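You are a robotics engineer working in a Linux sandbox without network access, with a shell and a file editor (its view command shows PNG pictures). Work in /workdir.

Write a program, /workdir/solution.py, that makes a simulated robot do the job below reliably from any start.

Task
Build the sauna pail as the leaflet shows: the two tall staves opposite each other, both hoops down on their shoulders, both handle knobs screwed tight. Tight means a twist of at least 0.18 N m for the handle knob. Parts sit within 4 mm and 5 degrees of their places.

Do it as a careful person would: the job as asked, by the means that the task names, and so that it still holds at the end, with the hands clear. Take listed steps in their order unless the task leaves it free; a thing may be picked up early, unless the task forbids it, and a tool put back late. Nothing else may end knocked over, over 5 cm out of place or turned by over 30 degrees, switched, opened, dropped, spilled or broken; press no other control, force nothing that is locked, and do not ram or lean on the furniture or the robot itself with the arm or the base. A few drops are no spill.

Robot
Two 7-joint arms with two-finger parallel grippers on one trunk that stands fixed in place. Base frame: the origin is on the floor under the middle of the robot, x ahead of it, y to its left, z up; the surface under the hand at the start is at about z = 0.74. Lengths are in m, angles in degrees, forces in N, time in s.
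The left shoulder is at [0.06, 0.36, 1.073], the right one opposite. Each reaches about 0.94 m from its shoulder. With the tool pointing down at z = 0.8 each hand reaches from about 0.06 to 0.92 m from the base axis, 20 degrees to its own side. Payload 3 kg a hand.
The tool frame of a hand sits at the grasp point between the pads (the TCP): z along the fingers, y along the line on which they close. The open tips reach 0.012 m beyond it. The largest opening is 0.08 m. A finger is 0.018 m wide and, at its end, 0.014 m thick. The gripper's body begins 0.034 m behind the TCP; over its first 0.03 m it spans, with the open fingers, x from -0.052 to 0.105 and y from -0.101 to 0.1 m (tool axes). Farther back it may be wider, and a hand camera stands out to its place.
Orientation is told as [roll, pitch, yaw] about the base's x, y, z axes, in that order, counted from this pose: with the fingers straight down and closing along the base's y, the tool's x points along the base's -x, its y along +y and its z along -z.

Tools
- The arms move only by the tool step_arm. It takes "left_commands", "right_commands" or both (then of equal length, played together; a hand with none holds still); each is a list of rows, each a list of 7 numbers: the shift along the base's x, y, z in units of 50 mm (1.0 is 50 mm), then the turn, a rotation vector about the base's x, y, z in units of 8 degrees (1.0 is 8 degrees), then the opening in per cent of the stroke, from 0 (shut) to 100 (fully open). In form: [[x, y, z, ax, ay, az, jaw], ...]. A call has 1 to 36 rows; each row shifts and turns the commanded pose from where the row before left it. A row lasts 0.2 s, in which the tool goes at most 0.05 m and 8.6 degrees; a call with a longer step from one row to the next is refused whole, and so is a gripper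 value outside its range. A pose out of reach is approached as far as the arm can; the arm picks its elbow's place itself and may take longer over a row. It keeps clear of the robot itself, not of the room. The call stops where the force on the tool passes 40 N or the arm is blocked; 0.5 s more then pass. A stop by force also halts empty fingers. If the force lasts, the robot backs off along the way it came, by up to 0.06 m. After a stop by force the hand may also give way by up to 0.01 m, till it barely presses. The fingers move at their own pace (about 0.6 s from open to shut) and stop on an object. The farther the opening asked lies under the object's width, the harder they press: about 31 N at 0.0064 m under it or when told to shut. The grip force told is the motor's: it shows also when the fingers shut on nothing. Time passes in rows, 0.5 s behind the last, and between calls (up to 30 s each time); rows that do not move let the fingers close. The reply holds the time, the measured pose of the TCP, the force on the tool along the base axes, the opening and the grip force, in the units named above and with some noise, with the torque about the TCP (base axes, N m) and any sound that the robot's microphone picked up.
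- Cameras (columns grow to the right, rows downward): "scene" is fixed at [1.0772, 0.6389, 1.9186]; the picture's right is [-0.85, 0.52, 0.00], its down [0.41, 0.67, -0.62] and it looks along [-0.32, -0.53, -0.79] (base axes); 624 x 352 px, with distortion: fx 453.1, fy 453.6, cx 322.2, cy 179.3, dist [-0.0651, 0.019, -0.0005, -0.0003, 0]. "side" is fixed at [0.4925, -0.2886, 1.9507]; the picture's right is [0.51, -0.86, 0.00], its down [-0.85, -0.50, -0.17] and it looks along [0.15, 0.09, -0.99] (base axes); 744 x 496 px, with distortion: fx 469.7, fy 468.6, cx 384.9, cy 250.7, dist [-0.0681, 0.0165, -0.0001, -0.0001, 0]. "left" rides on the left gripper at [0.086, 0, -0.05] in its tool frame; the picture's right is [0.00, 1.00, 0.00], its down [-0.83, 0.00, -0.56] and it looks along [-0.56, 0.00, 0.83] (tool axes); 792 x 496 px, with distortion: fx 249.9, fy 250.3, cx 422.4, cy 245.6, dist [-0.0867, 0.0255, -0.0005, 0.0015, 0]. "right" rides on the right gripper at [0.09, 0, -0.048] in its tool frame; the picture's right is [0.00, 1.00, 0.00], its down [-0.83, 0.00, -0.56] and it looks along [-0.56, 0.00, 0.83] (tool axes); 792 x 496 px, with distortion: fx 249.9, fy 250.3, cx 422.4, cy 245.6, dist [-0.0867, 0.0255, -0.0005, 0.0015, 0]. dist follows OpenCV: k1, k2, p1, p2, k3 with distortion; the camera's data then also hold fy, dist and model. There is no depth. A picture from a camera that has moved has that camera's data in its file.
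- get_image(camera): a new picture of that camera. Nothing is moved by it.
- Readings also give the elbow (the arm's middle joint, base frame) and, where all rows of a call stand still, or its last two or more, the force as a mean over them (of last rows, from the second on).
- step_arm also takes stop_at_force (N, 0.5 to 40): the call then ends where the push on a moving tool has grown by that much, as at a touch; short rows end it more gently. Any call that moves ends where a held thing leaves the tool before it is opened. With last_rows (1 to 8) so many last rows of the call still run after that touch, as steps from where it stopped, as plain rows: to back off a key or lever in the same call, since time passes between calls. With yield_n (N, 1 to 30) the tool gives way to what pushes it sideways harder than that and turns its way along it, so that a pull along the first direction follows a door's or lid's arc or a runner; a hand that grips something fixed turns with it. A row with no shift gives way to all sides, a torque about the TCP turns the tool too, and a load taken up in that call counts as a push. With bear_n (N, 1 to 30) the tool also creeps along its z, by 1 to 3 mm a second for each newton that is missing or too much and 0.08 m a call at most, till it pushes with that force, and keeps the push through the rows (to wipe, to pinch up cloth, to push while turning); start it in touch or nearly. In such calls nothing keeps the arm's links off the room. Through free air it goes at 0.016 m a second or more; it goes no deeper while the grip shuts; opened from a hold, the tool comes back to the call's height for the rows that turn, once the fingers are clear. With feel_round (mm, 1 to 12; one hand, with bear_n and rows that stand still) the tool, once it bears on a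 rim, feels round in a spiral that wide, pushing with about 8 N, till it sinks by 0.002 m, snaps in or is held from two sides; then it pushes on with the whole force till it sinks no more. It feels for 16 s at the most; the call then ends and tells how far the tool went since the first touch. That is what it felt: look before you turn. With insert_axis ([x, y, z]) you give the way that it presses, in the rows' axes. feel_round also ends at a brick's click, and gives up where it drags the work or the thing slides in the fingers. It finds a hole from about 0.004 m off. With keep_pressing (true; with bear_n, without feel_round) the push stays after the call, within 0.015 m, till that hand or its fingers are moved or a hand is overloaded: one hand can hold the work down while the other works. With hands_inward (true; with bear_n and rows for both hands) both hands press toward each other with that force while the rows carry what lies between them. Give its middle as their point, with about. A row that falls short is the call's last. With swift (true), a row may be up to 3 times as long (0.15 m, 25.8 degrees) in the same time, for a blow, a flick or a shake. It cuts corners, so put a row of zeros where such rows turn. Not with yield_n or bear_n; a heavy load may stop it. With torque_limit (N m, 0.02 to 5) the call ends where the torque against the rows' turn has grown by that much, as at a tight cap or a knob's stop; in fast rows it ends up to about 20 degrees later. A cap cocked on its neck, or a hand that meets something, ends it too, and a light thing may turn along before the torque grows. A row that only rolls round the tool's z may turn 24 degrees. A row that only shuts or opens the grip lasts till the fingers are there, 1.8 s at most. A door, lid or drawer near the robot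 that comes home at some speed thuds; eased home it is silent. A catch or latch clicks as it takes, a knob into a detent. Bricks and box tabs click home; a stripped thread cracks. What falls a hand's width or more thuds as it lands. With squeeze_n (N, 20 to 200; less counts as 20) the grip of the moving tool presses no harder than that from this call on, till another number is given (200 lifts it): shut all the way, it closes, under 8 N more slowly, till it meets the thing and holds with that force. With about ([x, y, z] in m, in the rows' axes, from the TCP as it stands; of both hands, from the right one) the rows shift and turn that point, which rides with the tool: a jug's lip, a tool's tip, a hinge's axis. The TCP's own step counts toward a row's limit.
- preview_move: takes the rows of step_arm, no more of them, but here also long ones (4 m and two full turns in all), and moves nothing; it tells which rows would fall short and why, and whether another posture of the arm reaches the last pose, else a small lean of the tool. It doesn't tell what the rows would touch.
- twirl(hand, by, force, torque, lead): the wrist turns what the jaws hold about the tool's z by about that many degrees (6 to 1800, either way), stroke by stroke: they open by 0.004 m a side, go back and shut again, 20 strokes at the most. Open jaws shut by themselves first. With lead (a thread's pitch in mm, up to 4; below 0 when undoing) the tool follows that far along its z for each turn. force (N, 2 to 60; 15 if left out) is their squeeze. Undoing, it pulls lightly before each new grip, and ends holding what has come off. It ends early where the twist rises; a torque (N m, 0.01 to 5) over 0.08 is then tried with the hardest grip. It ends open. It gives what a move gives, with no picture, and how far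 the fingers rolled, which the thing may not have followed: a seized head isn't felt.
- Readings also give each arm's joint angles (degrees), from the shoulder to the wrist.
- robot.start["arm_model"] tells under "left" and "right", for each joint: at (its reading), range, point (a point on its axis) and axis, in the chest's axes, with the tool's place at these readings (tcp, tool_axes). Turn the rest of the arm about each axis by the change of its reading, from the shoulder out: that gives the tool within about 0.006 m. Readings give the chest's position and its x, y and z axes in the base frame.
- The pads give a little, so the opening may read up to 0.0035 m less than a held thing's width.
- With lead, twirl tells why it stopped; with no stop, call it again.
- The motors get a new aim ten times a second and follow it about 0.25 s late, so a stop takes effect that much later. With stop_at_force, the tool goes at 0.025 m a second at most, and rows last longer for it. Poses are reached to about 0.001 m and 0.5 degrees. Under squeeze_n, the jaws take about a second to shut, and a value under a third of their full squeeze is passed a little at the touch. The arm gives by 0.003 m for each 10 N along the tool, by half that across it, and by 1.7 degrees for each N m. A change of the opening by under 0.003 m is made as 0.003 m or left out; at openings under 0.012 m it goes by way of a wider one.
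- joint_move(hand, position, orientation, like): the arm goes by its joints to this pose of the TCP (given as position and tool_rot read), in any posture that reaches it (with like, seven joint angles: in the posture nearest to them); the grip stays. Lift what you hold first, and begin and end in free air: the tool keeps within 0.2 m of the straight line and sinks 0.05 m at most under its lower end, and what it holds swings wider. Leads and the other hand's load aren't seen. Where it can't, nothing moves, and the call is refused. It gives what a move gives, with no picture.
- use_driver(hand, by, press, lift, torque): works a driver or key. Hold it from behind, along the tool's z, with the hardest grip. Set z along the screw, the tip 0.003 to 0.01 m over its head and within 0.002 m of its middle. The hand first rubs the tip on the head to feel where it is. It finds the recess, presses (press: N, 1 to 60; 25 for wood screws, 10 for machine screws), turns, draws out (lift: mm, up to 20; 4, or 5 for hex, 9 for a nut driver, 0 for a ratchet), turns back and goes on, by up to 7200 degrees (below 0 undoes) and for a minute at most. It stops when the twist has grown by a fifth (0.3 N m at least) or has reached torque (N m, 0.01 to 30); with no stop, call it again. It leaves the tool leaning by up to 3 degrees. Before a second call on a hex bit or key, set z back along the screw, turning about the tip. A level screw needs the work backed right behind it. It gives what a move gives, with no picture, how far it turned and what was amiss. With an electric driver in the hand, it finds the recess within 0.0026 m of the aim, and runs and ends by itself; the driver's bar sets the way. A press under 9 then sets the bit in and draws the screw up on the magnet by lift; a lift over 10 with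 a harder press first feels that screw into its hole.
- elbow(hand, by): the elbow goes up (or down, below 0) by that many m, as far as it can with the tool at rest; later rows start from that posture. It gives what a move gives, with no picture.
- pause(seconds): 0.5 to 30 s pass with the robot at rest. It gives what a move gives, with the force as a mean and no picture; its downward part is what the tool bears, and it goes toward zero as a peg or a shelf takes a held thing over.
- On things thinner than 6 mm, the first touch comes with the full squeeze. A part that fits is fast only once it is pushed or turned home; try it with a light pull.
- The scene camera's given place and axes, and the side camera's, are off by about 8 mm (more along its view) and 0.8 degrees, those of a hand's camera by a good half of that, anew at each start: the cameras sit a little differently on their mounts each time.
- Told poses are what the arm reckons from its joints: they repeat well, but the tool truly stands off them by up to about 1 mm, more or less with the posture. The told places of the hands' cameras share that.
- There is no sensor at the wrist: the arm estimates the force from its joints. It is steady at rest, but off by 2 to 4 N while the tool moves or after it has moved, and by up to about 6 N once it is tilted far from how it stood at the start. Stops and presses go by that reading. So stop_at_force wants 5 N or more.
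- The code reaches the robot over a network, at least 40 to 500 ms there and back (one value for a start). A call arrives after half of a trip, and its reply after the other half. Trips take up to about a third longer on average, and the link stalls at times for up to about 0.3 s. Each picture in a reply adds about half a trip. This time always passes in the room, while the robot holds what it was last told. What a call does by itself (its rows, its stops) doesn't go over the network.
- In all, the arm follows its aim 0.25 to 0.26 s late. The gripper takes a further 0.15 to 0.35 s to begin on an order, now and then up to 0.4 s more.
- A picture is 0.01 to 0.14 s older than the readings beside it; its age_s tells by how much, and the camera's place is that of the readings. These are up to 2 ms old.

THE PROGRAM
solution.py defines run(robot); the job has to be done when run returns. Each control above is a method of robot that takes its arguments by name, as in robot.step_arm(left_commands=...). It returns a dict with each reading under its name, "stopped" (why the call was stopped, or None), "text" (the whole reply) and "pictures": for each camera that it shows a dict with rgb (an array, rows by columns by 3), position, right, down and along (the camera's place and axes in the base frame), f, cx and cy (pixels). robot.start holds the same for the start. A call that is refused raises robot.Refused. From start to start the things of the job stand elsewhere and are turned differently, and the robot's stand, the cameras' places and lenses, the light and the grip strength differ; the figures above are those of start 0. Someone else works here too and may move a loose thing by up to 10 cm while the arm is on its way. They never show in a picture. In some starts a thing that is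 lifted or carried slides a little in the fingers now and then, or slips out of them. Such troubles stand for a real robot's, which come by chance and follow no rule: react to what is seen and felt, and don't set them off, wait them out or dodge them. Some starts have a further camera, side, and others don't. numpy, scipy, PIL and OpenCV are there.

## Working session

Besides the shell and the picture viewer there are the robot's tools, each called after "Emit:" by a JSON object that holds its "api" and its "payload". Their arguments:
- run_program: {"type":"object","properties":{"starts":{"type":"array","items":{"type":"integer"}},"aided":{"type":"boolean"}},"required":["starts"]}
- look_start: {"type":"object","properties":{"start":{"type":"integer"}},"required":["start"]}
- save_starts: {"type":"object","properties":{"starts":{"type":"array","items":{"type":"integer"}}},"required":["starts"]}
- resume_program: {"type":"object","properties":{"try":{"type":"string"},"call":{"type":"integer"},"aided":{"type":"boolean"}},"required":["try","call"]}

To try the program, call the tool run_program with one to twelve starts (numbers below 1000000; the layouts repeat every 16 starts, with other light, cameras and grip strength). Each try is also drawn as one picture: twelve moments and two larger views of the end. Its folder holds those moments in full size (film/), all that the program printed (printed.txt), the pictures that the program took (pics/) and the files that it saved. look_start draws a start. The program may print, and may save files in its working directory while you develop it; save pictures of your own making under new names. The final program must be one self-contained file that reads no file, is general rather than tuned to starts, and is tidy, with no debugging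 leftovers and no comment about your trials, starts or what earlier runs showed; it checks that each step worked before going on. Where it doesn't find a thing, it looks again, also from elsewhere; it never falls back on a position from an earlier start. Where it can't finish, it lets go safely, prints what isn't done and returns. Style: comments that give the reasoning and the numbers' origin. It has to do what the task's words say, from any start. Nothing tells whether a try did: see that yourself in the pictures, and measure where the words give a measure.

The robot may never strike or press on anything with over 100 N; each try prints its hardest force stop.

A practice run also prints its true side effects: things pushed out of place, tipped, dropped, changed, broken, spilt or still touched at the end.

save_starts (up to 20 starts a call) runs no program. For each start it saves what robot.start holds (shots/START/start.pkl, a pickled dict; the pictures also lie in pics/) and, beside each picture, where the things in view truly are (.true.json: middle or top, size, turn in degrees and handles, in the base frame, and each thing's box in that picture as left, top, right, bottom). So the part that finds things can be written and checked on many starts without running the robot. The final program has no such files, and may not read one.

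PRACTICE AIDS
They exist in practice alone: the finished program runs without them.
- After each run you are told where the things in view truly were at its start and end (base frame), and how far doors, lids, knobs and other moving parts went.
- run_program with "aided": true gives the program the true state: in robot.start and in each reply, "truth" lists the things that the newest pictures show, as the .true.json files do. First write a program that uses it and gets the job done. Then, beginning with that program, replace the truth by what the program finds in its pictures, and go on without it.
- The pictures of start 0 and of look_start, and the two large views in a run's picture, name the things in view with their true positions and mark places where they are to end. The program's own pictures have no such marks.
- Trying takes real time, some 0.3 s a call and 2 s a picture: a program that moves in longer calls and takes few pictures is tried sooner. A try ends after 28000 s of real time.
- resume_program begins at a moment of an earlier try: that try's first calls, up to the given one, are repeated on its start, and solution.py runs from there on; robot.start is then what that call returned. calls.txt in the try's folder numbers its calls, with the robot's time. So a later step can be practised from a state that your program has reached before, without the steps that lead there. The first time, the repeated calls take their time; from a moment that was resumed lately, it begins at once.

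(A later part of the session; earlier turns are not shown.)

```bash
cd /workdir; sed -n 225,290p dev/src/60_job.py; cat dev/lib.py; cat dev/lg.sh; cat dev/ov.py; cat dev/ed.py; ls dev runs; cat dev/mock.py | head -80
```

```text
    def excess(self, thing, seat):
        """How far the thing's highest-standing corner is over where it belongs."""
        corners = thing.shape.corners
        return (carry(thing.pose, corners) - carry(self.pail.pose @ seat, corners))[:, 2].max()

    def lower(self, arm, seat, stops, surveyed=False):
        """Brings the held thing down onto its seat in the pail. It looks at each stop, which is an
        offset from the seat, and then goes exactly over the next one before it sinks. A thing
        that catches may just tilt in the fingers, unfelt, so the picture has to show it down."""
        thing = arm.held

        def look(first=False):
            self.follow(arm, [arm.look()]) if surveyed else self.sight(arm, first)

        self.travel(arm, self.holding(arm, seat, stops[0]))
        look(first=True)
        for here, there in zip(stops, stops[1:] + [(0, 0, -0.003)]):
            for x, y, yaw in NUDGES:
                aim = seat @ frame((x, y, 0), yaw)
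                arm.touch(self.holding(arm, aim, (*there[:2], here[2])), self.holding(arm, aim, there))
                if thing.shape in STAVE_GRIPS and 0.002 < self.excess(thing, seat) < TENON - 0.0025:
                    arm.touch(self.holding(arm, aim, there), force=20)  # the tenon has entered, but binds
                look()
                say('excess', thing.name, round(1e3 * self.excess(thing, seat), 1), 'of', round(1e3 * there[2]), delta(self.pail.pose @ seat, thing.pose))
                if self.excess(thing, seat) < max(there[2], -0.002) + 0.005:
                    break
                back = max(0.002, self.holding(arm, seat, here)[2, 3] - arm.position[2])
                arm.go((shifted(arm.pose, back * UP), FINE), rest=1)
                look()
            else:
                raise Trouble(f"the {thing.name} is caught")

    def fetch(self, thing, seats, rise):
        """Takes the thing with a grip that suits one of its seats, too. Gives the arm and that seat.
        Where no such grip can be had as it lies, it is first laid down elsewhere."""
        arms = (self.right, self.left)
        if thing.parent in arms:
            arm = thing.parent
            return arm, min(seats, key=lambda seat: self.effort(arm, thing, self.pail.pose @ seat, arm.grip, rise))
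        ways = [(self.effort(arm, thing, self.pail.pose @ seat, grip, rise) + (arm is self.left), arm, grip, seat)
                for arm, grip, seat in itertools.product(arms, GRIPS[thing.shape], seats)]
        ways = sorted((way for way in ways if way[0] < np.inf), key=lambda way: way[0])

        def cheapest(ways, pose):
            best = np.inf, None
            for way in ways:
                if way[0] < best[0]:
                    best = min(best, (way[0] + self.effort(way[1], thing, pose, way[2]), way[1:]), key=lambda b: b[0])
            return best[1]

        if ways and cheapest(ways, thing.pose) is None:
            spares = [(self.effort(arm, thing, thing.pose, grip), arm, grip)
                      for arm in arms for grip in SPARE_GRIPS.get(thing.shape, GRIPS[thing.shape])]
            spares = sorted((way for way in spares if way[0] < np.inf), key=lambda way: way[0])
            for pose in self.free_places(thing) if spares else []:
                # With a margin, as it won't lie exactly there.
                if all(cheapest(ways, shifted(pose, (x, 0, 0))) for x in (0.01, 0)) and cheapest(spares, pose):
                    arm, grip = cheapest(spares, pose)
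                    self.use(arm)
                    self.pick(arm, thing, grip)
                    self.put_down(arm, pose)
                    break
        if cheapest(ways, thing.pose) is None:
            raise Trouble(f"the {thing.name} is out of reach")
        arm, grip, seat = cheapest(ways, thing.pose)
        self.use(arm)
# dev only: load the sources and fake a robot for offline work
import glob, pickle, time, json
SRC=''.join(open(f).read() for f in sorted(glob.glob('/workdir/dev/src/*.py')))
exec(compile(SRC,'solution','exec'))
class Fake:
    def __init__(s,k): s.start=pickle.load(open(f'/workdir/shots/{k}/start.pkl','rb'))
def oldview(arm,run,tag,width=0.08):
    p=list(pickle.load(open(f'{run}/{tag}.pkl','rb'))['pictures'].values())[0]
    arm.pose=camera_pose(p)@inverse(arm.camera); arm.width=width
    return View(p,arm)
def overlay(view,group,things,scale=2,crop=True):
    P,T,O,K=view.outline(group,things); im=cv2.resize(view.lens['rgb'],None,fx=scale,fy=scale,interpolation=cv2.INTER_CUBIC)
    if len(P):
        off,slope,c=view.edges(P,T,O,K,0.002); u=(view.project(P)+.5)*scale-.5
        ok=(np.abs(off)<np.maximum(1.5,0.0012*np.linalg.norm(slope,axis=1)))&(c>1.5*FAINT)
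        for p,g,k in zip(u,ok,K): cv2.circle(im,(int(round(p[0])),int(round(p[1]))),1,((0,255,0) if k!=2 else (0,255,255)) if g else ((255,0,0) if k!=2 else (255,0,255)),-1)
    return np.ascontiguousarray(im[::-1,::-1])
def save(name,ims,ncol=2):
    H=max(i.shape[0] for i in ims); W=max(i.shape[1] for i in ims)
    ims=[np.pad(i,((0,H-i.shape[0]),(0,W-i.shape[1]),(0,0))) for i in ims]
    while len(ims)%ncol: ims.append(ims[0]*0)
    cv2.imwrite(f'/workdir/v/{name}.png',np.vstack([np.hstack(ims[i:i+ncol]) for i in range(0,len(ims),ncol)])[...,::-1])
def show(t): return f"{t.name} {np.round(t.position*1e3,1)} yaw {yaw_of(t.pose):.1f} tilt {tilt_of(t.pose):.1f}"
_dbg=open('/workdir/dev/debug.py').read()
exec(_dbg[_dbg.index('SHAPES ='):_dbg.index('class Pick')]); exec(_dbg[_dbg.index('def plain'):_dbg.index('def checkpoint')]); exec(_dbg[_dbg.index('def delta'):_dbg.index('SHAPES =')])
def rundir(n): return glob.glob(f'/workdir/runs/{int(n):03d}_*')[0] if isinstance(n,int) else f'/workdir/runs/{n[0]:03d}_start{n[1]}'
def loadlook(run,n,job=None):
    d=pickle.load(open(f'{rundir(run)}/look_{n:03d}.pkl','rb')); d['lens']['rgb']=cv2.imdecode(d['lens']['rgb'],1)
    J=job or Job(Fake(0))
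    if job is None: restore(J,d['state'])
    A=getattr(J,d['arm']); keep=A.pose,A.width; st=d['state']['A'][d['arm']]; A.pose,A.width=st['pose'][1],st['width'][1]
    v=View(d['lens'],A)
    if job is not None: A.pose,A.width=keep
    return J,v
def loadstate(run,n):
    J=Job(Fake(0)); restore(J,pickle.load(open(f'{rundir(run)}/state_{n:03d}.pkl','rb'))); return J
def looks(run): return sorted(int(f[-7:-4]) for f in glob.glob(rundir(run)+'/look_*.pkl'))
#!/bin/bash
# lg.sh [run] : compact log
d=/workdir/runs/$1; [ -d "$d" ] || d=$(ls -d /workdir/runs/${1:-}* | tail -1)
sed -e "s/\(left\|right\) joints allow a turn about the tool's z of: \[[-0-9., ]*\]\( | \)\?//g; s/stops so far: [0-9]*, the hardest at [0-9]* N\( | \)\?//" $d/log.txt | grep -v -e '^ *$' -e get_image -e '^ *stopped in row' | sed -e 's/np.float64//g; s/step_arm //; s/ stop=None//; s/ M=\[[^]]*\]//; s/ {} / /; s/array//g; s/  */ /g; s/stopped in row/row/; s/ (\(left\|right\) hand)//; s/the force on the tool changed by.*/TOUCH/; s/; the commanded pose.*//; s/{.stop_at_force.: 8}/touch/; s/ q=\[[^]]*\]//; s/\[ /[/g; s/ \]/]/g'
# ov.py name run start n[,n..] [run start n ...]: overlays of all known things, in the state before each look's fit
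import sys; exec(open('/workdir/dev/lib.py').read())
a=sys.argv[2:]; ims=[]; sc=1.2
if a[0].startswith('x'): sc=float(a.pop(0)[1:])
for r,s,ns in zip(a[0::3],a[1::3],a[2::3]):
    for n in ns.split(','):
        J,v=loadlook((int(r),int(s)),int(n)); im=overlay(v,J.things,J.things,sc); cv2.putText(im,f'{r}/{s}/{n}',(5,20),0,.6,(255,255,0),2); ims.append(im)
save(sys.argv[1],ims,2 if len(ims)>1 else 1)
def sub(p,*pairs):
    p='/workdir/dev/'+p; s=open(p).read()
    for a,b in zip(pairs[::2],pairs[1::2]):
        assert s.count(a)==1,(p,a,s.count(a)); s=s.replace(a,b)
    open(p,'w').write(s)
dev:
base.py
build.py
cal0.py
cal1.py
cal2.py
corrL0.npy
corrR0.npy
corrR0b.npy
debug.py
e1.py
e2.py
ed.py
geo.py
kin.py
lg.sh
lib.py
m1.py
m2.py
m3.py
m4.py
m5.py
m6.py
m7.py
m8.py
mock.py
ov.py
pfit.py
reg.py
shapefit.py
shapefit2.py
show.py
src
src_v1
src_v2
t1.py
t2.py
t3.py
t4.py
t5.py
t6.py
t7.py
t8.py
t9.py

runs:
002_start0
003_start0
004_start0
005_start0
006_start0
007_start0
008_start0
009_start1
009_start13
009_start4
009_start5
009_start6
009_start7
010_start0
010_start11
010_start2
010_start3
010_start4
010_start9
011_start0
011_start3
011_start4
012_start4
013_start4
014_start4
015_start4
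016_start4
017_start4
018_start4
019_start4
020_start4
021_start4
022_start4
023_start4
024_start4
025_start4
026_start4
027_start4
028_start4
029_start0
029_start1
029_start10
029_start11
029_start12
029_start2
029_start3
029_start5
029_start6
029_start7
029_start8
029_start9
# offline dry run of the motion logic: ideal robot, no pictures
import sys
__name__='mock'; exec(open('dev/t2.py').read())
class Mock(Fake):
    class Refused(Exception): pass
    def __init__(s,k): super().__init__(k); s.t=0; s.n=0; s.pics=0; s.maxsw=0
    def reply(s):
        r={'stopped':None,'text':'','clock':s.t}
        for a in (s.job.left,s.job.right):
            y,p,ro=tool_angles(a.pose); po=a.posture(a.pose); q=list(a.joints)
            if po: q[6]=po.last_joint
            r.update({a.name+'_position':a.position,a.name+'_tool_rot':[ro,p,y],a.name+'_gripper_width':a.width,a.name+'_contact_force':[0,0,0],a.name+'_moment':[0,0,0],a.name+'_joint angles':q,a.name+'_elbow':po.elbow if po else a.elbow})
        return r
    def step_arm(s,left_commands=None,right_commands=None,**k):
        a=s.job.left if left_commands else s.job.right; rows=left_commands or right_commands; s.t+=0.8+0.2*len(rows); s.n+=1
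        if 'stop_at_force' in k or 'bear_n' in k: s.t+=0
        P=a.pose.copy()
        for r in rows:
            assert np.linalg.norm(r[:3])<=1 and np.linalg.norm(r[3:6])*8<=8.6,r
            P[:3,3]+=np.array(r[:3])*.05; P[:3,:3]=Rotation.from_rotvec(np.array(r[3:6])*8,degrees=True).as_matrix()@P[:3,:3]
            po=a.posture(P)
            if po is None: print('   !! unreachable',np.round(P[:3,3],3),np.round(tool_angles(P)))
            else: s.maxsw=max(s.maxsw,po.swivel)
        a.pose=P; a.width=rows[-1][6]*0.0008 or s.grip
        return s.reply()
    def elbow(s,**k): return s.reply()
    def pause(s,**k): return s.reply()
    def twirl(s,**k): return s.reply()
def mockjob(k):
    J=truejob(k); M=Mock(k); M.job=J; J.robot=J.left.robot=J.right.robot=M
    def look(a): M.pics+=1; return None
    Arm.look=look; Bench.track=lambda *a,**k:True
    old=Bench.pick
    def pick(self,arm,thing,grip): self.robot.grip=grip.width; return old(self,arm,thing,grip)
    if not hasattr(Bench,'_p'): Bench.pick=pick; Bench._p=1
    for a in (J.left,J.right): a.go((shifted(a.pose,(1.12-a.position[2])*UP),FREE))
    J.park(J.left)
    return J,M
def mockreal(k,run=9):
    J0=truejob(k); import os
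    f=f'runs/{run:03d}_start{k}/state_018.pkl'; S=loadstate((run,k),18) if os.path.exists(f) else loadstate(8,18)
    J,M=mockjob(k)
    for a,b in zip([J.bar]+J.knobs,[S.bar]+S.knobs): a.pose=on_table(b.pose); J.things.append(a)
    def cal(self,arm,thing,angles,views=()): print('   calibration views',len(self.views_of(arm,thing.position,angles,0.13))); arm.calibrated=True
    room=J.room(); J.area=room.low[:,:2].min(axis=0),room.high[:,:2].max(axis=0)
    Job.calibrate=cal; J.right.calibrated=True
    return J,M
if sys.argv[0].endswith('mock.py'):
  quick='q' in sys.argv
  old=Bench.pick
  def pk(self,arm,thing,grip):
      if thing.shape not in (SHORT,TALL): print(f'  t={self.robot.t:.0f} cpu={time.time()-t:.0f} pick',arm.name,show(thing),np.round(grip.pose[:3,3],3),np.round(tool_angles(thing.pose@grip.pose)))
      return old(self,arm,thing,grip)
  Bench.pick=pk
  for k in [int(a) for a in sys.argv[1:] if a!='q']:
    J,M=mockreal(k); t=time.time()
    try:
        if quick:
            J.bring_near(); J.choose_handle()
            for s,g,j in J.plan_staves()[1]: s.parent,s.local=J.pail,SLOTS[j]; J.filled[j]=s
        J.build(); r='ok'
    except Trouble as e: r='TROUBLE '+str(e)
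    print(k,r,f'phi0={yaw_of(J.pail.pose):.0f} t={M.t:.0f} calls={M.n} pics={M.pics} cpu={time.time()-t:.0f} swivel={M.maxsw:.0f}')
```

```bash
cd /workdir; sed -n 288,322p dev/src/60_job.py; cat dev/t2.py | head -40; cat dev/t8.py
```

```text
            raise Trouble(f"the {thing.name} is out of reach")
        arm, grip, seat = cheapest(ways, thing.pose)
        self.use(arm)
        self.pick(arm, thing, grip)
        return arm, seat

    def install(self, thing, level, yaws, heights):
        """Seats a thing at that level over the bottom. On the way it stops at the given heights."""
        seats = [frame((BOTTOM_HEIGHT + level) * UP, yaw) for yaw in yaws]
        arm, seat = self.fetch(thing, seats, heights[0] - level)
        self.lower(arm, seat, [(0, 0, height - level) for height in heights])
        self.release(arm, self.pail, seat)

    def set_hoop(self, hoop):
        if hoop is self.wide:
            self.install(hoop, SHOULDERS[0], (-90, 90), [STUD_HEIGHT + 0.02, STAVE_HEIGHT + 0.01, SHOULDERS[1] + 0.005, SHOULDERS[1] - 0.015])
        else:
            self.install(hoop, SHOULDERS[1], (-90, 90), [STUD_HEIGHT + 0.02, NECK_HEIGHT + 0.005, NECK_HEIGHT - 0.015, STAVE_HEIGHT + 0.005])

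    def set_liner(self):
        self.install(self.liner, 0, range(0, 360, 30), [STUD_HEIGHT + 0.02, NECK_HEIGHT + 0.005, STAVE_HEIGHT + 0.005, STAVE_HEIGHT - 0.03])

    def set_bar(self):
        seats = [frame((BOTTOM_HEIGHT + NECK_HEIGHT) * UP, yaw) for yaw in (0, 180)]
        arm, seat = self.fetch(self.bar, seats, 0.09)
        self.survey(arm, [seat @ frame((0, side, 0.085)) for side in (0.048, -0.048)], (0, 6))
        one, two = (carry(self.filled[slot].local, STUD_HEIGHT * UP) for slot in (0, 6))
        seat = frame((*(one + two)[:2] / 2, seat[2, 3]), yaw_of(seat) + bearing(one - two))
        self.lower(arm, seat, [(0, 0, 0.04), (0, 0, 0.027), (0, 0, 0.014)], surveyed=True)
        self.release(arm, self.pail, seat)

    def survey(self, arm, places, slots):
        """The tall staves have some play, and the held thing hides their studs: so it is moved
        to either side, and each stave's lean is measured."""
        views = []
# offline: plan the staves on the true layouts
exec(open('dev/lib.py').read())
import sys
def truejob(k):
    J=Job(Fake(k)); T=json.load(open(f'shots/{k}/pics/000_scene.true.json'))['things']; D={t['name']:t for t in T}
    def put(t,n): t.pose=frame((*D[n]['centre'][:2],TABLE),D[n]['yaw'])
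    put(J.pail,'pail bottom'); put(J.wide,'wide hoop'); put(J.narrow,'narrow hoop'); put(J.liner,'pail liner')
    S=[t for t in T if 'stave' in t['name']]; yaw=np.mean([t['yaw'] for t in S])+90
    c=np.mean([t['centre'] for t in S],0)-0.0045*heading(yaw); J.rack.pose=frame((c[0],c[1],TABLE),yaw)
    for s in J.staves:
        t=min(S,key=lambda t:np.hypot(*(t['centre'][:2]-s.position[:2])))
        if 'tall' in t['name']: s.shape=TALL; s.name='tall stave'
    J.things=[J.pail,J.rack,J.wide,J.narrow,J.liner]+J.staves
    return J
if __name__=='__main__':
  for k in map(int,sys.argv[1:]):
    J=truejob(k); d=J.pail.position-J.right.shoulder; d[2]=0; n=np.linalg.norm(d)
    if n>0.705: J.pail.pose=shifted(J.pail.pose,-d/n*(n-0.70))
    base=J.pail.pose
    for turn in range(0,360,30):
        J.pail.pose=base@frame(yaw=turn); a=yaw_of(J.pail.pose)
        if 5<a<100:
            t=time.time(); c,plan=J.plan_staves()
            print(k,f'd={n:.3f} phi0={a:.0f} cost={c:.1f} t={time.time()-t:.1f}',[(J.staves.index(s),'%d/%d'%tuple(np.round(tool_angles(g.pose)[:2])),j) for s,g,j in plan] if plan else None)
exec(open('/workdir/dev/lib.py').read())
def say(*a): print(*a)
import sys
def topview(J,name,extra=()):
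    im=np.full((900,700,3),255,np.uint8)
    def px(p): return np.c_[(0.3-p[:,1])*700,(1.25-p[:,0])*1000].astype(np.int32)*1
    im=np.full((800,1100,3),255,np.uint8)
    def px(p): return np.c_[(0.35-p[:,1])*1000,(1.1-p[:,0])*1000].astype(np.int32)
    for t in J.things:
        for s in t.shape.solids: cv2.polylines(im,[cv2.convexHull(px(carry(t.pose,s)))],True,(0,0,0),1)
    for sh,p in extra:
        for s in sh.solids: cv2.polylines(im,[cv2.convexHull(px(carry(p,s)))],True,(255,0,0),1)
    return im
if __name__=='__main__':
  ims=[]
  for k,n in ((1,249),(8,232),(12,224)):
    J=loadstate((29,k),n); print(k,[show(t) for t in [J.pail,J.bar]+J.knobs], J.area)
    ims.append(cv2.resize(topview(J,''),None,fx=.7,fy=.7,interpolation=cv2.INTER_AREA))
  save('a',ims,2)
```

```bash
cd /workdir; dev/lg.sh 029_start3 | sed -n '/set_hoop/,$p' | cut -c1-220 | head -230
```

```text
(no output)
```

```bash
cd /workdir; for k in 0 1 2 3 5 6 7 8 9 10 11 12; do echo "== $k: $(tail -2 runs/029_start$k/printed.txt | cut -c1-200 | tr '\n' ' ')"; done; ls runs/029_start3 | head -30
```

```text
== 0: calls 328 clock 1141.5 cpu 93 
== 1: EXC Trouble('the knob is out of reach') fetch:1267 < start_knob:1315 < set_knob:1337 < attempt:1404 < build:1424 calls 249 clock 648.6 cpu 79 
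== 2: EXC KeyError('stave dropped') recover:1395 < attempt:1406 < build:1414 calls 67 clock 174.3 cpu 32 
== 3: EXC KeyError('stave dropped') recover:1395 < attempt:1406 < build:1414 calls 113 clock 299.6 cpu 39 
== 5: EXC Trouble('the tall stave is caught') lower:1234 < next_stave:1185 < attempt:1404 < build:1414 calls 123 clock 207.0 cpu 33 
== 6: calls 335 clock 1230.8 cpu 102 
== 7: calls 350 clock 1248.0 cpu 86 
== 8: EXC Trouble('the handle bar is out of reach') fetch:1267 < set_bar:1291 < attempt:1404 < build:1421 calls 232 clock 673.6 cpu 70 
== 9: EXC KeyError('stave dropped') recover:1395 < attempt:1406 < build:1414 calls 68 clock 172.3 cpu 31 
== 10: calls 438 clock 1400.7 cpu 102 
== 11: EXC Trouble('the pail is not where it was') confirm:904 < sight:1196 < look:1216 < lower:1219 < next_stave:1185 < attempt:1404 < build:1414 calls 169 clock 468.0 cpu 55 
== 12: EXC Trouble('the handle bar is out of reach') fetch:1267 < set_bar:1291 < attempt:1404 < build:1421 calls 224 clock 618.5 cpu 61 
calls.txt
film
film.png
log.txt
look_005.pkl
look_007.pkl
look_009.pkl
look_011.pkl
look_013.pkl
look_015.pkl
look_018.pkl
look_021.pkl
look_026.pkl
look_028.pkl
look_030.pkl
look_033.pkl
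look_038.pkl
look_040.pkl
look_042.pkl
look_045.pkl
look_049.pkl
look_051.pkl
look_053.pkl
look_057.pkl
look_061.pkl
look_063.pkl
look_065.pkl
look_068.pkl
look_072.pkl
look_074.pkl
```

```bash
cd /workdir; dev/lg.sh 029_start7 | sed -n '/set_hoop/,$p' | grep -v -e arrived -e '^#.*elbow' | cut -c1-190 | head -210
```

```text
 > STATE 166 set_hoop wide hoop
#167 t=492.3 right rows=24 p=[0.4501, -0.4997, 1.118] r=[0.2, 0.3, 0.2] F=[0.2, -0.5, 1.7] w=0.0357 g=0.0
#168 t=496.4 left rows=16 p=[0.618, 0.1203, 0.8709] r=[0.0, 0.0, -0.1] F=[-0.1, -0.7, 1.3] w=0.0801 g=0.1
#170 t=500.5 left rows=15 p=[0.6188, 0.1222, 0.871] r=[0.2, -15.1, 90.1] F=[0.1, -0.9, 1.7] w=0.0801 g=0.0
#172 t=506.9 left rows=26 p=[0.6194, 0.1224, 0.8715] r=[-0.3, -15.0, -89.9] F=[-0.3, 0.5, 1.2] w=0.0801 g=0.0
#175 t=512.2 left rows=14 p=[0.6179, 0.1222, 0.8702] r=[0.0, 0.3, -170.1] F=[0.3, -0.7, 0.7] w=0.0801 g=0.2
 > mount left [-3.1 0.6 9.6] [0.3 -0.3 0.4] pail [736.7 -195. 740.4] yaw 14.9 tilt 0.2
 > PICK left wide hoop [852.2 84.3 740.7] yaw 74.1 tilt 0.1 [150. 0. 0.] [0.046 0.08 0.017] slot 11
#177 t=515.3 left rows=8 p=[0.7875, 0.1514, 0.7996] r=[0.0, 0.0, -135.7] F=[-0.6, -0.8, 2.3] w=0.0296 g=0.0
 > track wide hoop ok 0.87 n=160 moved [-1.8 -0.6 -0.9] [-0. -0. -0.3] -> wide hoop [852.3 82.4 739.8] yaw 73.8 tilt 0.0
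#179 t=518.3 left rows=9 p=[0.7873, 0.1493, 0.7569] r=[0.0, 0.0, -136.3] F=[0.1, -1.1, 1.3] w=0.0296 g=0.1
#180 t=519.8 left rows=2 p=[0.7875, 0.1495, 0.7572] r=[0.3, 0.0, -136.2] F=[0.2, -0.7, 1.4] w=0.0022 g=39.2
#181 t=522.9 left rows=11 p=[0.7741, 0.1031, 0.7771] r=[-0.4, 0.2, -106.0] F=[0.2, -0.9, -0.9] w=0.002 g=38.9
 > follow wide hoop ok 0.98 n=95 in hand [0.2 0.9 -0.8] [-0.6 -0.1 -0.8]
#183 t=525.5 left rows=7 touch p=[0.7734, 0.1033, 0.7574] r=[0.7, 0.1, -105.1] F=[-0.5, -0.8, 4.1] w=0.0022 g=39.2
#184 t=527.5 left rows=2 p=[0.7732, 0.1033, 0.7574] r=[0.7, 0.1, -105.1] F=[-0.2, -1.2, 0.9] w=0.0303 g=0.1
 > PICK left wide hoop [862.2 77.6 740.] yaw 104.1 tilt 0.0 [0. 37. 0.] [0.108 0. 0.017] slot 11
#185 t=535.9 left rows=36 p=[0.8337, 0.1817, 0.8002] r=[0.2, 36.6, 102.0] F=[-0.1, -1.3, 0.6] w=0.0401 g=0.1
#186 t=537.4 left rows=4 p=[0.836, 0.1822, 0.7975] r=[-0.1, 37.0, 103.9] F=[0.7, -1.1, 2.6] w=0.0401 g=0.0
 > track wide hoop ok 0.88 n=174 moved [0.9 -0.5 -0.6] [0.1 0. 0.3] -> wide hoop [862.4 78.6 739.4] yaw 104.3 tilt 0.1
#188 t=540.3 left rows=9 p=[0.8355, 0.1843, 0.7554] r=[-0.1, 37.0, 104.4] F=[-0.2, -0.6, 2.8] w=0.0401 g=0.0
#189 t=541.9 left rows=2 p=[0.8354, 0.1843, 0.7554] r=[0.0, 37.0, 104.4] F=[-0.4, -0.9, 3.1] w=0.0139 g=38.7
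#190 t=547.2 left rows=21 p=[0.71, -0.0913, 1.0246] r=[0.3, 36.6, 105.4] F=[1.0, -0.1, 0.4] w=0.0139 g=39.4
 > follow wide hoop ok 0.97 n=92 in hand [-0. 0.8 0.5] [0.1 -0.1 -0.1]
 > track pail ok 0.87 n=300 moved [0.1 -2.4 -0.8] [-0.2 -0.1 -0.3] -> pail [737.4 -197.3 739.6] yaw 14.5 tilt 0.0
#192 t=553.5 left rows=25 touch p=[0.7092, -0.0914, 0.9193] r=[0.1, 37.1, 104.7] F=[0.5, -0.2, 0.1] w=0.0139 g=38.9
 > follow wide hoop ok 0.99 n=91 in hand [0.1 0.8 0.5] [0.1 0.1 -0.1]
 > track pail ok 0.91 n=158 moved [-0.1 0.1 -0.4] [0. -0. -0.] -> pail [737.3 -197.2 739.2] yaw 14.5 tilt 0.0
 > excess wide hoop 105.6 of 105 [0.5 0. 105.4] [0.2 -0. -0.]
#194 t=557.2 left rows=12 touch p=[0.7092, -0.0918, 0.8788] r=[-0.3, 37.2, 104.5] F=[-0.5, -0.8, -0.3] w=0.0139 g=39.3
 > follow wide hoop ok 0.96 n=41 in hand [0.2 0.8 0.3] [0.1 -0. -0.]
 > track pail ok 0.80 n=47 moved [0. 0.4 -0.3] [0. 0. 0.] -> pail [737.2 -196.8 738.9] yaw 14.5 tilt 0.0
 > excess wide hoop 65.5 of 65 [-0.1 0.2 65.2] [-0. 0.2 0.]
#196 t=560.2 left rows=9 touch p=[0.7094, -0.0919, 0.8594] r=[-0.3, 37.2, 104.5] F=[0.0, -0.9, 0.4] w=0.0139 g=39.4
 > follow wide hoop ok 1.00 n=10 in hand [0.4 0.9 -0.] [-0. -0.6 -0.]
 > track pail ok 0.92 n=79 moved [0. -0.1 -0.] [0. 0. -0.1] -> pail [737.3 -196.9 738.9] yaw 14.5 tilt 0.0
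 > excess wide hoop 47.9 of 45 [-0.5 -0.3 46.3] [-0.2 0.8 0.2]
#198 t=564.2 left rows=14 touch p=[0.7101, -0.0922, 0.8134] r=[0.0, 37.1, 104.2] F=[-1.4, -1.3, 3.6] w=0.0139 g=39.2
 > follow wide hoop FAILED 0.00 n=0 in hand [0.4 0.9 -0.] [-0. -0.6 -0.]
 > track pail ok 0.74 n=7 moved [-0.1 -0.2 -0.1] [0. -0. 0.1] -> pail [737.2 -197.2 738.9] yaw 14.5 tilt 0.0
 > excess wide hoop 1.8 of -3 [-0.5 -0.1 0.4] [0.1 0.7 -0.4]
#200 t=567.0 left rows=2 p=[0.71, -0.0921, 0.8134] r=[0.0, 37.1, 104.2] F=[-1.2, -1.5, 1.4] w=0.0399 g=0.1
 > STATE 200 set_hoop narrow hoop
#201 t=573.6 left rows=28 p=[0.45, 0.5007, 1.1179] r=[-0.1, -1.2, 0.1] F=[0.9, -1.6, 0.0] w=0.0399 g=0.1
 > PICK right narrow hoop [814.7 -454.2 740.5] yaw 80.2 tilt 0.0 [180. 0. 0.] [-0.1 0. 0.014] slot 11
#202 t=579.1 right rows=23 p=[0.7971, -0.5521, 0.7887] r=[0.2, -0.1, -99.8] F=[1.1, 0.0, 0.8] w=0.0398 g=0.0
 > track narrow hoop ok 0.93 n=106 moved [1.2 -0.5 -0.2] [0. 0. -0.1] -> narrow hoop [815.4 -453.1 740.3] yaw 80.0 tilt 0.0
#204 t=581.8 right rows=8 p=[0.7988, -0.5515, 0.7536] r=[-0.1, 0.0, -100.2] F=[-2.0, 0.1, -0.3] w=0.0398 g=0.1
#205 t=583.5 right rows=2 p=[0.7987, -0.5515, 0.7537] r=[-0.1, 0.0, -100.2] F=[-1.7, 0.1, -0.1] w=0.0136 g=39.5
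#206 t=590.3 right rows=23 p=[0.762, -0.294, 1.0182] r=[0.0, -0.1, -75.4] F=[-0.9, -0.7, -0.4] w=0.0136 g=39.3
 > follow narrow hoop ok 0.98 n=53 in hand [0.5 -0.5 -0.] [-0.1 -0.2 -0.]
 > track pail ok 0.73 n=233 moved [-0.1 1.7 0.8] [-0.1 0. 0.2] -> pail [736.6 -195.6 739.7] yaw 14.7 tilt 0.1
#208 t=594.0 right rows=12 touch p=[0.7628, -0.2915, 0.982] r=[0.1, -0.1, -75.4] F=[-0.8, -0.7, 1.0] w=0.0136 g=39.2
 > follow narrow hoop ok 0.98 n=65 in hand [0.5 -0.5 -0.1] [-0. -0.3 -0.]
 > track pail ok 0.86 n=195 moved [0. 0.2 0.2] [-0. 0. -0.1] -> pail [736.6 -195.4 739.9] yaw 14.6 tilt 0.1
 > excess narrow hoop 110.5 of 110 [-0.2 -1. 110.3] [-0. -0.1 -0.1]
#210 t=597.1 right rows=9 touch p=[0.7615, -0.2918, 0.9608] r=[0.0, -0.1, -75.4] F=[-0.4, -1.7, -0.2] w=0.0136 g=38.8
 > follow narrow hoop ok 0.99 n=67 in hand [0.7 -0.5 -0.2] [-0. -0.4 -0.]
 > track pail ok 0.85 n=167 moved [-0.4 -0.3 0.1] [0. -0. 0.] -> pail [736.3 -195.7 740.] yaw 14.7 tilt 0.1
 > excess narrow hoop 89.6 of 90 [-0.3 0.2 89.1] [0. -0.2 -0.1]
#212 t=601.2 right rows=14 touch p=[0.7611, -0.2916, 0.9121] r=[0.0, -0.4, -75.0] F=[1.4, 0.1, -0.2] w=0.0136 g=38.6
 > follow narrow hoop ok 0.97 n=72 in hand [0.7 -0.4 -0.2] [0. -0.3 -0.]
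 > track pail ok 0.88 n=149 moved [0.6 0.5 -0.] [-0. -0. 0.1] -> pail [736.7 -195.2 740.] yaw 14.8 tilt 0.1
 > excess narrow hoop 39.8 of 40 [-0.5 1.2 39.7] [-0. 0.1 0.1]
#214 t=605.0 right rows=13 touch p=[0.7629, -0.2906, 0.8712] r=[0.0, -0.1, -75.0] F=[-0.3, -1.8, 4.1] w=0.0136 g=38.7
 > follow narrow hoop FAILED 0.00 n=0 in hand [0.7 -0.4 -0.2] [0. -0.3 -0.]
 > track pail ok 0.87 n=90 moved [-0.3 0. 0.2] [-0. 0. -0.] -> pail [736.5 -195.2 740.2] yaw 14.8 tilt 0.1
 > excess narrow hoop 0.0 of -3 [0.2 -0.3 -0.5] [0. -0.3 0.2]
#216 t=607.4 right rows=2 p=[0.7629, -0.2906, 0.8712] r=[0.0, -0.1, -75.0] F=[-0.3, -0.9, 0.8] w=0.0396 g=0.0
 > STATE 216 set_liner 
 > PICK right liner [611.4 -550.3 740.8] yaw -0.9 tilt 0.1 [-90. 0. 0.] [0.069 0. 0.14] slot 11
#217 t=613.2 right rows=18 p=[0.6803, -0.5515, 0.9141] r=[0.2, -0.2, -90.9] F=[0.0, -0.7, 0.3] w=0.0296 g=0.1
 > track liner ok 0.79 n=169 moved [0.8 1.4 -1.5] [-0. -0. 5.] -> liner [612.2 -548.9 739.3] yaw 4.1 tilt 0.1
#219 t=615.9 right rows=8 p=[0.6826, -0.5439, 0.8787] r=[-0.2, 0.2, -85.9] F=[-0.2, -1.6, -0.4] w=0.0296 g=0.0
#220 t=617.5 right rows=2 p=[0.6826, -0.5439, 0.8788] r=[-0.1, 0.2, -85.9] F=[-0.3, -2.1, -0.7] w=0.0029 g=39.1
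#221 t=624.0 right rows=28 p=[0.6874, -0.1445, 1.1453] r=[-0.1, 0.0, 44.5] F=[-1.2, -1.8, -0.2] w=0.0027 g=39.5
 > follow liner ok 0.95 n=83 in hand [-2. -0.9 0.2] [0.5 0.6 -0.2]
 > track pail ok 0.92 n=270 moved [-0.6 -0.4 -0.1] [0.1 -0. -0.2] -> pail [736. -195.7 740.1] yaw 14.6 tilt 0.0
#223 t=627.9 right rows=12 touch p=[0.6883, -0.1451, 1.1082] r=[-0.4, 0.4, 45.0] F=[1.3, 0.0, -1.3] w=0.0027 g=39.1
 > follow liner ok 0.94 n=78 in hand [-2. -0.9 0.1] [0.5 0.5 -0.2]
 > track pail ok 0.89 n=259 moved [0. 0.1 -0.] [-0. 0. 0.] -> pail [736. -195.6 740.1] yaw 14.6 tilt 0.0
 > excess liner 200.4 of 200 [0.7 -0.3 200.1] [-0.1 -0.2 0.2]
#225 t=633.0 right rows=18 touch p=[0.6883, -0.1445, 1.0375] r=[-0.8, 0.3, 45.0] F=[-0.6, 1.8, -0.1] w=0.0027 g=38.9
 > follow liner ok 0.90 n=63 in hand [-2. -0.9 0.4] [0.6 0.5 -0.2]
 > track pail ok 0.92 n=238 moved [0.1 -0.1 0.] [-0. 0. 0.2] -> pail [736.1 -195.7 740.1] yaw 14.8 tilt 0.0
 > excess liner 130.1 of 130 [0.5 -0.8 130.] [-0.1 0. 0.]
#227 t=636.9 right rows=12 touch p=[0.6882, -0.1459, 1.003] r=[-0.8, 0.4, 45.0] F=[0.5, -0.4, -0.8] w=0.0027 g=39.6
 > follow liner ok 0.91 n=52 in hand [-2.1 -1. 0.5] [0.7 0.4 -0.2]
 > track pail ok 0.90 n=234 moved [-0.1 -0.1 -0.] [-0. 0. 0.] -> pail [736. -195.8 740.] yaw 14.8 tilt 0.0
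 > excess liner 95.5 of 95 [-0.2 0.3 95.4] [-0. -0. 0.]
#229 t=643.6 right rows=24 touch p=[0.6884, -0.1453, 0.9077] r=[-0.8, 0.4, 45.0] F=[1.0, -1.0, 1.0] w=0.0027 g=38.4 stop=row 24: TOUCH
 > follow liner ok 0.88 n=6 in hand [-0.6 -1.3 -0.7] [0.2 0.3 -0.1]
 > track pail ok 0.93 n=195 moved [0.2 -0.1 0.2] [-0. 0. -0.] -> pail [736.2 -195.8 740.2] yaw 14.8 tilt 0.1
 > excess liner -0.3 of -3 [-0.5 -1.3 -0.8] [0.1 0.4 0.1]
#231 t=645.8 right rows=2 p=[0.6884, -0.1453, 0.9077] r=[-0.8, 0.4, 45.0] F=[1.0, -0.9, 0.8] w=0.0298 g=0.0
 > STATE 231 set_bar 
 > PICK right handle bar [572.5 -224.5 740.6] yaw 103.5 tilt 0.0 [180. 40. 0.] [-0.086 0. 0.016] slot 11
#232 t=662.9 right rows=36 p=[0.5934, -0.3083, 0.8048] r=[-0.4, 40.1, -76.9] F=[-1.5, 0.1, 0.3] w=0.0447 g=0.0
#233 t=664.2 right rows=3 p=[0.593, -0.3081, 0.7918] r=[-0.4, 40.1, -76.9] F=[0.7, 0.3, -0.9] w=0.0447 g=0.2
 > track handle bar ok 1.00 n=140 moved [0.7 -0.6 0.1] [-0. 0.1 0.] -> handle bar [573. -223.6 740.7] yaw 103.6 tilt 0.0
#235 t=666.8 right rows=8 p=[0.5942, -0.3078, 0.7565] r=[0.3, 40.0, -76.1] F=[-1.4, -1.0, -0.8] w=0.0447 g=0.1
#236 t=668.9 right rows=2 p=[0.5941, -0.3079, 0.7566] r=[0.3, 40.0, -76.1] F=[-1.3, -1.0, -0.6] w=0.0255 g=39.3
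#237 t=673.5 right rows=18 p=[0.7031, -0.4475, 0.7755] r=[0.1, 40.2, -61.6] F=[0.9, 0.7, 0.2] w=0.0255 g=39.0
 > follow handle bar ok 1.00 n=92 in hand [-0.2 -0.8 -0.1] [-0.1 -0.2 0.3]
#239 t=676.0 right rows=7 touch p=[0.7044, -0.4496, 0.7565] r=[0.1, 39.6, -61.5] F=[-0.4, -1.4, 1.5] w=0.0255 g=39.1
#240 t=677.9 right rows=2 p=[0.7044, -0.4497, 0.7565] r=[0.1, 39.6, -61.5] F=[-0.3, -1.4, -3.0] w=0.0445 g=0.0
 > PICK right handle bar [662.2 -372.4 740.] yaw 118.5 tilt 0.0 [180. 0. 0.] [0. 0. 0.014] slot 11
#241 t=681.4 right rows=13 p=[0.6614, -0.372, 0.7869] r=[-0.2, 0.0, -61.4] F=[0.9, -1.2, -0.9] w=0.0445 g=0.0
 > track handle bar ok 1.00 n=140 moved [-1.2 -0.2 0.3] [0. -0. 0.1] -> handle bar [662.9 -373.3 740.3] yaw 118.7 tilt 0.0
#243 t=684.2 right rows=8 p=[0.6638, -0.3735, 0.753] r=[-0.2, 0.1, -61.4] F=[0.2, -0.6, 0.5] w=0.0445 g=0.1
#244 t=685.8 right rows=2 p=[0.6637, -0.3736, 0.753] r=[-0.2, 0.1, -61.4] F=[0.2, -0.5, 0.5] w=0.0252 g=38.8
#245 t=695.3 right rows=36 p=[0.7152, -0.2267, 1.0221] r=[0.3, 0.1, 117.0] F=[0.5, -2.4, -0.9] w=0.0252 g=39.2
#246 t=698.5 right rows=12 p=[0.724, -0.1505, 1.0624] r=[0.4, -0.1, -165.3] F=[1.1, -2.4, -1.6] w=0.0252 g=38.7
 > follow handle bar ok 0.88 n=64 in hand [0.1 -0.8 0.4] [0.3 0.3 0.1]
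#248 t=700.8 right rows=6 p=[0.7487, -0.2429, 1.0611] r=[-0.3, 0.4, -165.6] F=[0.9, 0.3, 0.0] w=0.0252 g=39.6
 > follow handle bar ok 0.86 n=61 in hand [0.1 -0.7 0.4] [0.1 0.3 -0.]
 > track pail ok 0.86 n=319 moved [0.2 0.4 0.6] [0. 0.1 -0.2] -> pail [736.4 -195.4 740.8] yaw 14.7 tilt 0.1
 > track tall stave ok 0.88 n=52 moved [-0.1 -0. -0.1] [-0. 0. -0.1] -> tall stave [813.3 -175.3 768.6] yaw 14.5 tilt 0.2
 > track tall stave ok 0.77 n=58 moved [0.1 0.1 -0.8] [-0. 0. -0.3] -> tall stave [659.5 -215.6 768.2] yaw -165.6 tilt 0.1
#250 t=704.2 right rows=5 p=[0.7368, -0.1958, 1.0161] r=[-0.3, 0.4, -165.1] F=[1.7, -2.3, -1.1] w=0.0252 g=38.9
 > follow handle bar ok 0.94 n=58 in hand [0.1 -0.7 0.5] [0.3 0.2 0.1]
#252 t=706.8 right rows=7 touch p=[0.7376, -0.1969, 1.0038] r=[-0.3, 0.4, -165.1] F=[-1.0, -1.4, 1.0] w=0.0252 g=38.4
 > follow handle bar ok 0.94 n=56 in hand [0.1 -0.8 0.5] [0.2 0.3 0.]
 > excess handle bar 27.5 of 27 [0.4 -0.6 27.4] [0. -0.1 0.2]
#254 t=709.3 right rows=7 touch p=[0.7366, -0.1964, 0.9909] r=[-0.6, 0.2, -165.4] F=[-0.7, -0.8, -0.5] w=0.0252 g=38.9
 > follow handle bar ok 0.97 n=54 in hand [0.1 -0.8 0.5] [0.1 0.2 0.]
 > excess handle bar 14.5 of 14 [-0.4 0.2 14.3] [0.3 0.1 -0.2]
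#256 t=712.0 right rows=8 touch p=[0.7374, -0.1957, 0.9761] r=[0.0, 0.0, -165.4] F=[-1.2, -0.3, 2.0] w=0.0252 g=39.3
 > follow handle bar ok 0.95 n=46 in hand [-0. -0.7 0.3] [0.1 0.2 0.]
 > excess handle bar -0.2 of -3 [0.5 0.3 -0.5] [-0.2 0.2 -0.2]
#258 t=713.9 right rows=2 p=[0.7366, -0.1964, 0.9732] r=[0.0, 0.0, -165.4] F=[0.9, -0.1, 0.0] w=0.0452 g=0.1
 > STATE 258 set_knob knob 6
 > PICK right knob [574.1 -368.5 739.9] yaw -1.7 tilt 0.0 [-60. 0. 0.] [0. 0. 0.015] slot 11
#259 t=726.3 right rows=36 p=[0.5947, -0.3473, 1.02] r=[-0.1, -0.1, -30.8] F=[0.4, -0.4, 0.4] w=0.0502 g=0.1
#260 t=732.0 right rows=25 p=[0.5755, -0.3681, 0.7959] r=[-0.1, 0.2, -61.7] F=[0.1, -1.2, 2.3] w=0.0502 g=0.0
 > track knob ok 1.00 n=61 moved [0.9 0.5 0.2] [0. 0. 0.9] -> knob [575. -368. 740.2] yaw -0.8 tilt 0.0
#262 t=734.9 right rows=9 p=[0.5756, -0.368, 0.7552] r=[0.0, -0.2, -60.8] F=[-0.2, -0.1, 2.3] w=0.0502 g=0.0
#263 t=736.6 right rows=2 p=[0.5756, -0.3679, 0.7554] r=[0.0, -0.2, -60.8] F=[-0.2, -0.2, 2.4] w=0.0292 g=39.4
#264 t=744.7 right rows=36 p=[0.6744, -0.2699, 0.9992] r=[0.0, -0.1, 170.4] F=[1.4, -2.9, 1.0] w=0.0292 g=38.8
#265 t=746.4 right rows=5 p=[0.6842, -0.2452, 1.0226] r=[0.0, 0.0, -165.6] F=[0.3, -1.6, -0.4] w=0.0292 g=38.8
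 > follow knob ok 0.97 n=35 in hand [-0.2 -0.8 0.2] [0. -0.1 -0.]
#267 t=748.6 right rows=5 p=[0.665, -0.1783, 1.022] r=[-0.2, -0.3, -165.2] F=[0.2, -2.4, 0.4] w=0.0292 g=38.4
 > follow knob ok 0.94 n=34 in hand [-0.1 -0.8 0.2] [0. 0. -0.]
 > track pail ok 0.88 n=421 moved [-0. 0. -0.8] [-0.1 -0.1 0.] -> pail [736.3 -195.4 740.] yaw 14.7 tilt 0.1
 > track tall stave ok 0.92 n=46 moved [-0. -0. 0.4] [-0.1 0.3 0.1] -> tall stave [659.4 -215.5 767.6] yaw -165.5 tilt 0.4
#269 t=751.7 right rows=5 p=[0.6581, -0.2172, 1.0081] r=[0.2, 0.0, -165.2] F=[0.9, -1.2, 1.4] w=0.0292 g=39.5
 > follow knob ok 0.92 n=27 in hand [0. -0.7 0.2] [0.1 0.1 -0.]
#271 t=754.6 right rows=9 touch p=[0.6605, -0.2219, 1.0013] r=[-0.1, 0.7, -165.2] F=[-0.3, -1.9, 1.3] w=0.0292 g=39.3 stop=row 9: TOUCH
#272 t=756.2 right rows=4 {'bear_n': 6} p=[0.6604, -0.222, 1.0012] r=[-0.5, 0.6, -165.2] F=[0.1, -1.2, 5.4] w=0.0292 g=39.3
 > knob touch [5.9 4.3 0.7] [0.2 0.7 0.1]
#273 t=757.5 right rows=3 p=[0.6593, -0.2215, 1.0031] r=[-0.5, 0.4, -165.2] F=[2.4, 0.5, -1.8] w=0.0292 g=38.7
 > follow knob ok 0.95 n=28 in hand [0. -0.8 0.2] [0.1 0.2 -0.]
#275 t=760.2 right rows=8 touch p=[0.6583, -0.2174, 1.0011] r=[0.2, 0.3, -165.3] F=[0.9, -2.1, 1.7] w=0.0292 g=38.8 stop=row 8: TOUCH
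#276 t=762.0 right rows=4 {'bear_n': 6} p=[0.6587, -0.2171, 1.0011] r=[0.2, 0.5, -165.2] F=[0.4, -2.4, 6.0] w=0.0292 g=38.9
 > knob touch [1.8 1.5 0.7] [0.4 -0. 0.1]
 > knob depth 0.1
#277 t=826.9 twirl right rows=0 {'by': 1800, 'force': 15, 'torque': 0.12, 'lead': 1.0} p=[0.6592, -0.2165, 0.9955] r=[0.0, 0.2, -85.4] F=[0.6, -0.7, 0.1] w=0.0456 g=0.0
 fingers rolled: 1000.0 | strokes: 6
#278 t=896.5 twirl right rows=0 {'by': 1800, 'force': 15, 'torque': 0.12, 'lead': 1.0} p=[0.6595, -0.2172, 0.9933] r=[0.4, 0.6, -85.7] F=[0.4, -3.5, -0.1] w=0.0456 g=0.1
 fingers rolled: 900.0 | strokes: 6
#279 t=936.1 twirl right rows=0 {'by': 1800, 'force': 15, 'torque': 0.12, 'lead': 1.0} p=[0.6595, -0.2165, 0.9924] r=[0.1, 0.0, -3.1] F=[0.8, -0.5, -1.5] w=0.0456 g=0.1 stop=the twist at the
 fingers rolled: 313.0 | strokes: 4 | stopped: the twist at the wrist rose to the torque asked for
#280 t=937.2 right rows=2 p=[0.6595, -0.2165, 0.9925] r=[0.1, 0.0, -3.1] F=[0.7, -0.6, -1.5] w=0.0456 g=0.0
#281 t=939.3 right rows=7 p=[0.6596, -0.2165, 1.0073] r=[0.1, 0.0, -3.1] F=[1.0, -3.3, -0.9] w=0.0456 g=0.0
 > track pail ok 0.78 n=336 moved [-0.2 -0.2 0.1] [0. 0. 0.1] -> pail [736.1 -195.6 740.1] yaw 14.8 tilt 0.1
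 > knob seen 0.86 [-1. -0.3 0.8] [-0. -0. 46.8]
#283 t=945.1 right rows=21 p=[0.6586, -0.2151, 0.992] r=[-0.1, -0.2, 104.3] F=[-0.4, -1.3, 2.8] w=0.0456 g=0.1
#284 t=947.1 right rows=2 p=[0.6586, -0.215, 0.9922] r=[-0.1, -0.2, 104.3] F=[-0.4, -0.8, 2.4] w=0.0286 g=38.5
#285 t=948.5 right rows=3 p=[0.6588, -0.215, 0.9922] r=[-0.1, -0.2, 98.4] F=[0.0, -0.8, -0.1] w=0.0286 g=39.3
#286 t=950.0 right rows=2 p=[0.6588, -0.215, 0.9922] r=[-0.1, -0.2, 98.4] F=[-0.3, -1.0, -0.1] w=0.0435 g=0.1
 > stroke 0.17
#287 t=952.1 right rows=2 p=[0.6588, -0.215, 0.9923] r=[0.0, -0.2, 98.4] F=[-0.2, -1.2, 0.1] w=0.0286 g=39.6
#288 t=953.4 right rows=3 p=[0.6589, -0.2149, 0.9923] r=[-0.1, -0.2, 92.7] F=[-0.8, -3.2, 1.3] w=0.0286 g=39.1
#289 t=954.8 right rows=2 p=[0.6589, -0.2149, 0.9922] r=[0.0, -0.2, 92.2] F=[-1.1, -3.0, 1.2] w=0.0435 g=0.0
 > stroke 0.22
#290 t=956.3 right rows=2 p=[0.659, -0.2149, 0.9923] r=[0.0, -0.2, 92.2] F=[-0.8, -3.2, 1.4] w=0.0287 g=38.6
#291 t=957.6 right rows=3 p=[0.6591, -0.2148, 0.9923] r=[0.0, -0.2, 87.0] F=[0.5, -2.5, 0.4] w=0.0287 g=38.9
#292 t=959.2 right rows=2 p=[0.6586, -0.2152, 0.9922] r=[0.0, -0.2, 86.5] F=[0.9, -1.6, 0.6] w=0.0437 g=0.0
 > stroke 0.3
 > knob twist 0.30000000000000004
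 > STATE 292 set_knob knob 0
 > PICK right knob [627.6 -417.7 739.7] yaw -17.4 tilt 0.0 [120. 0. 0.] [0. 0. 0.015] slot 11
#293 t=967.5 right rows=35 p=[0.6273, -0.4172, 0.795] r=[0.1, 0.1, 102.2] F=[1.4, -1.4, -0.1] w=0.0496 g=0.0
 > track knob ok 1.00 n=60 moved [0.7 1.1 0.6] [-0. 0. -10.4] -> knob [628.6 -416.8 740.3] yaw -27.8 tilt 0.0
#295 t=970.9 right rows=11 p=[0.6275, -0.4177, 0.7548] r=[-0.6, 0.1, 92.4] F=[1.1, -1.5, 0.5] w=0.0496 g=0.0
#296 t=972.9 right rows=2 p=[0.6276, -0.4178, 0.755] r=[-0.6, 0.1, 92.4] F=[1.1, -1.6, 0.7] w=0.0292 g=39.3
#297 t=978.6 right rows=23 p=[0.7892, -0.1443, 1.0218] r=[-0.1, 0.0, 15.2] F=[-0.5, -1.0, 0.5] w=0.0292 g=39.1
 > follow knob ok 0.99 n=34 in hand [-0.6 -0.7 0.2] [0.1 0.2 0.]
#299 t=980.8 right rows=5 p=[0.8076, -0.2135, 1.0209] r=[-0.1, 0.0, 14.7] F=[0.5, -0.2, 0.7] w=0.0292 g=39.3
 > follow knob ok 0.99 n=32 in hand [-0.7 -0.7 0.3] [0.3 0.1 0.]
 > track pail ok 0.87 n=419 moved [-0.2 -0. 0.2] [0. -0.1 -0.2] -> pail [736. -195.7 740.3] yaw 14.6 tilt 0.1
 > track tall stave ok 0.96 n=46 moved [0.1 -0.1 0.1] [0.2 0.1 -0.1] -> tall stave [812.9 -175.7 768.3] yaw 14.3 tilt 0.2
#301 t=983.5 right rows=3 p=[0.8142, -0.1759, 1.0088] r=[-0.3, 0.3, 14.7] F=[-0.2, -1.1, -0.3] w=0.0292 g=38.9
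 > follow knob ok 0.96 n=24 in hand [-0.3 -0.7 0.1] [0.3 0.2 0.]
#303 t=986.6 right rows=8 touch p=[0.8123, -0.1706, 1.0012] r=[-0.8, -0.2, 14.6] F=[0.4, -0.2, 1.3] w=0.0292 g=38.8 stop=row 8: TOUCH
#304 t=988.1 right rows=4 {'bear_n': 6} p=[0.8124, -0.1705, 1.0012] r=[-0.9, -0.3, 14.6] F=[0.3, -0.1, 5.6] w=0.0292 g=38.7
 > knob touch [-5.5 -2.9 -0.] [0.6 -0.2 -0.]
#305 t=989.4 right rows=3 p=[0.8118, -0.1707, 1.0032] r=[-0.8, -0.2, 14.6] F=[0.1, -1.2, 0.5] w=0.0292 g=39.3
 > follow knob ok 0.93 n=26 in hand [-0.5 -0.8 0.2] [0.3 0. 0.]
#307 t=992.4 right rows=9 touch p=[0.8139, -0.1761, 0.9981] r=[-0.5, 0.1, 14.6] F=[-0.6, -0.4, 6.1] w=0.0292 g=38.6
#308 t=993.9 right rows=4 {'bear_n': 6} p=[0.8139, -0.1759, 0.9981] r=[-0.5, 0.1, 14.6] F=[-0.6, -0.6, 4.8] w=0.0292 g=38.6
 > knob touch [-0.6 -0.4 -3.] [0. -0.1 -0.]
 > knob depth 3.1
#309 t=1053.6 twirl right rows=0 {'by': 1800, 'force': 15, 'torque': 0.12, 'lead': 1.0} p=[0.8133, -0.176, 0.995] r=[-0.1, 0.4, -95.5] F=[0.2, -1.1, -0.1] w=0.0461 g=0.2
 fingers rolled: 830.0 | strokes: 6
#310 t=1125.3 twirl right rows=0 {'by': 1800, 'force': 15, 'torque': 0.12, 'lead': 1.0} p=[0.813, -0.1762, 0.9916] r=[0.1, 0.1, -96.0] F=[0.1, -1.5, 0.4] w=0.0469 g=0.0
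 fingers rolled: 900.0 | strokes: 6
#311 t=1177.0 twirl right rows=0 {'by': 1800, 'force': 15, 'torque': 0.12, 'lead': 1.0} p=[0.8128, -0.1771, 0.9907] r=[0.7, 0.0, 71.3] F=[2.1, 1.3, 0.0] w=0.0469 g=0.1 stop=the twist at the 
 fingers rolled: 420.0 | strokes: 5 | stopped: the twist at the wrist rose to the torque asked for
#312 t=1178.2 right rows=2 p=[0.8128, -0.1771, 0.9907] r=[0.7, 0.0, 71.3] F=[2.2, 1.4, 0.0] w=0.0439 g=0.1
```

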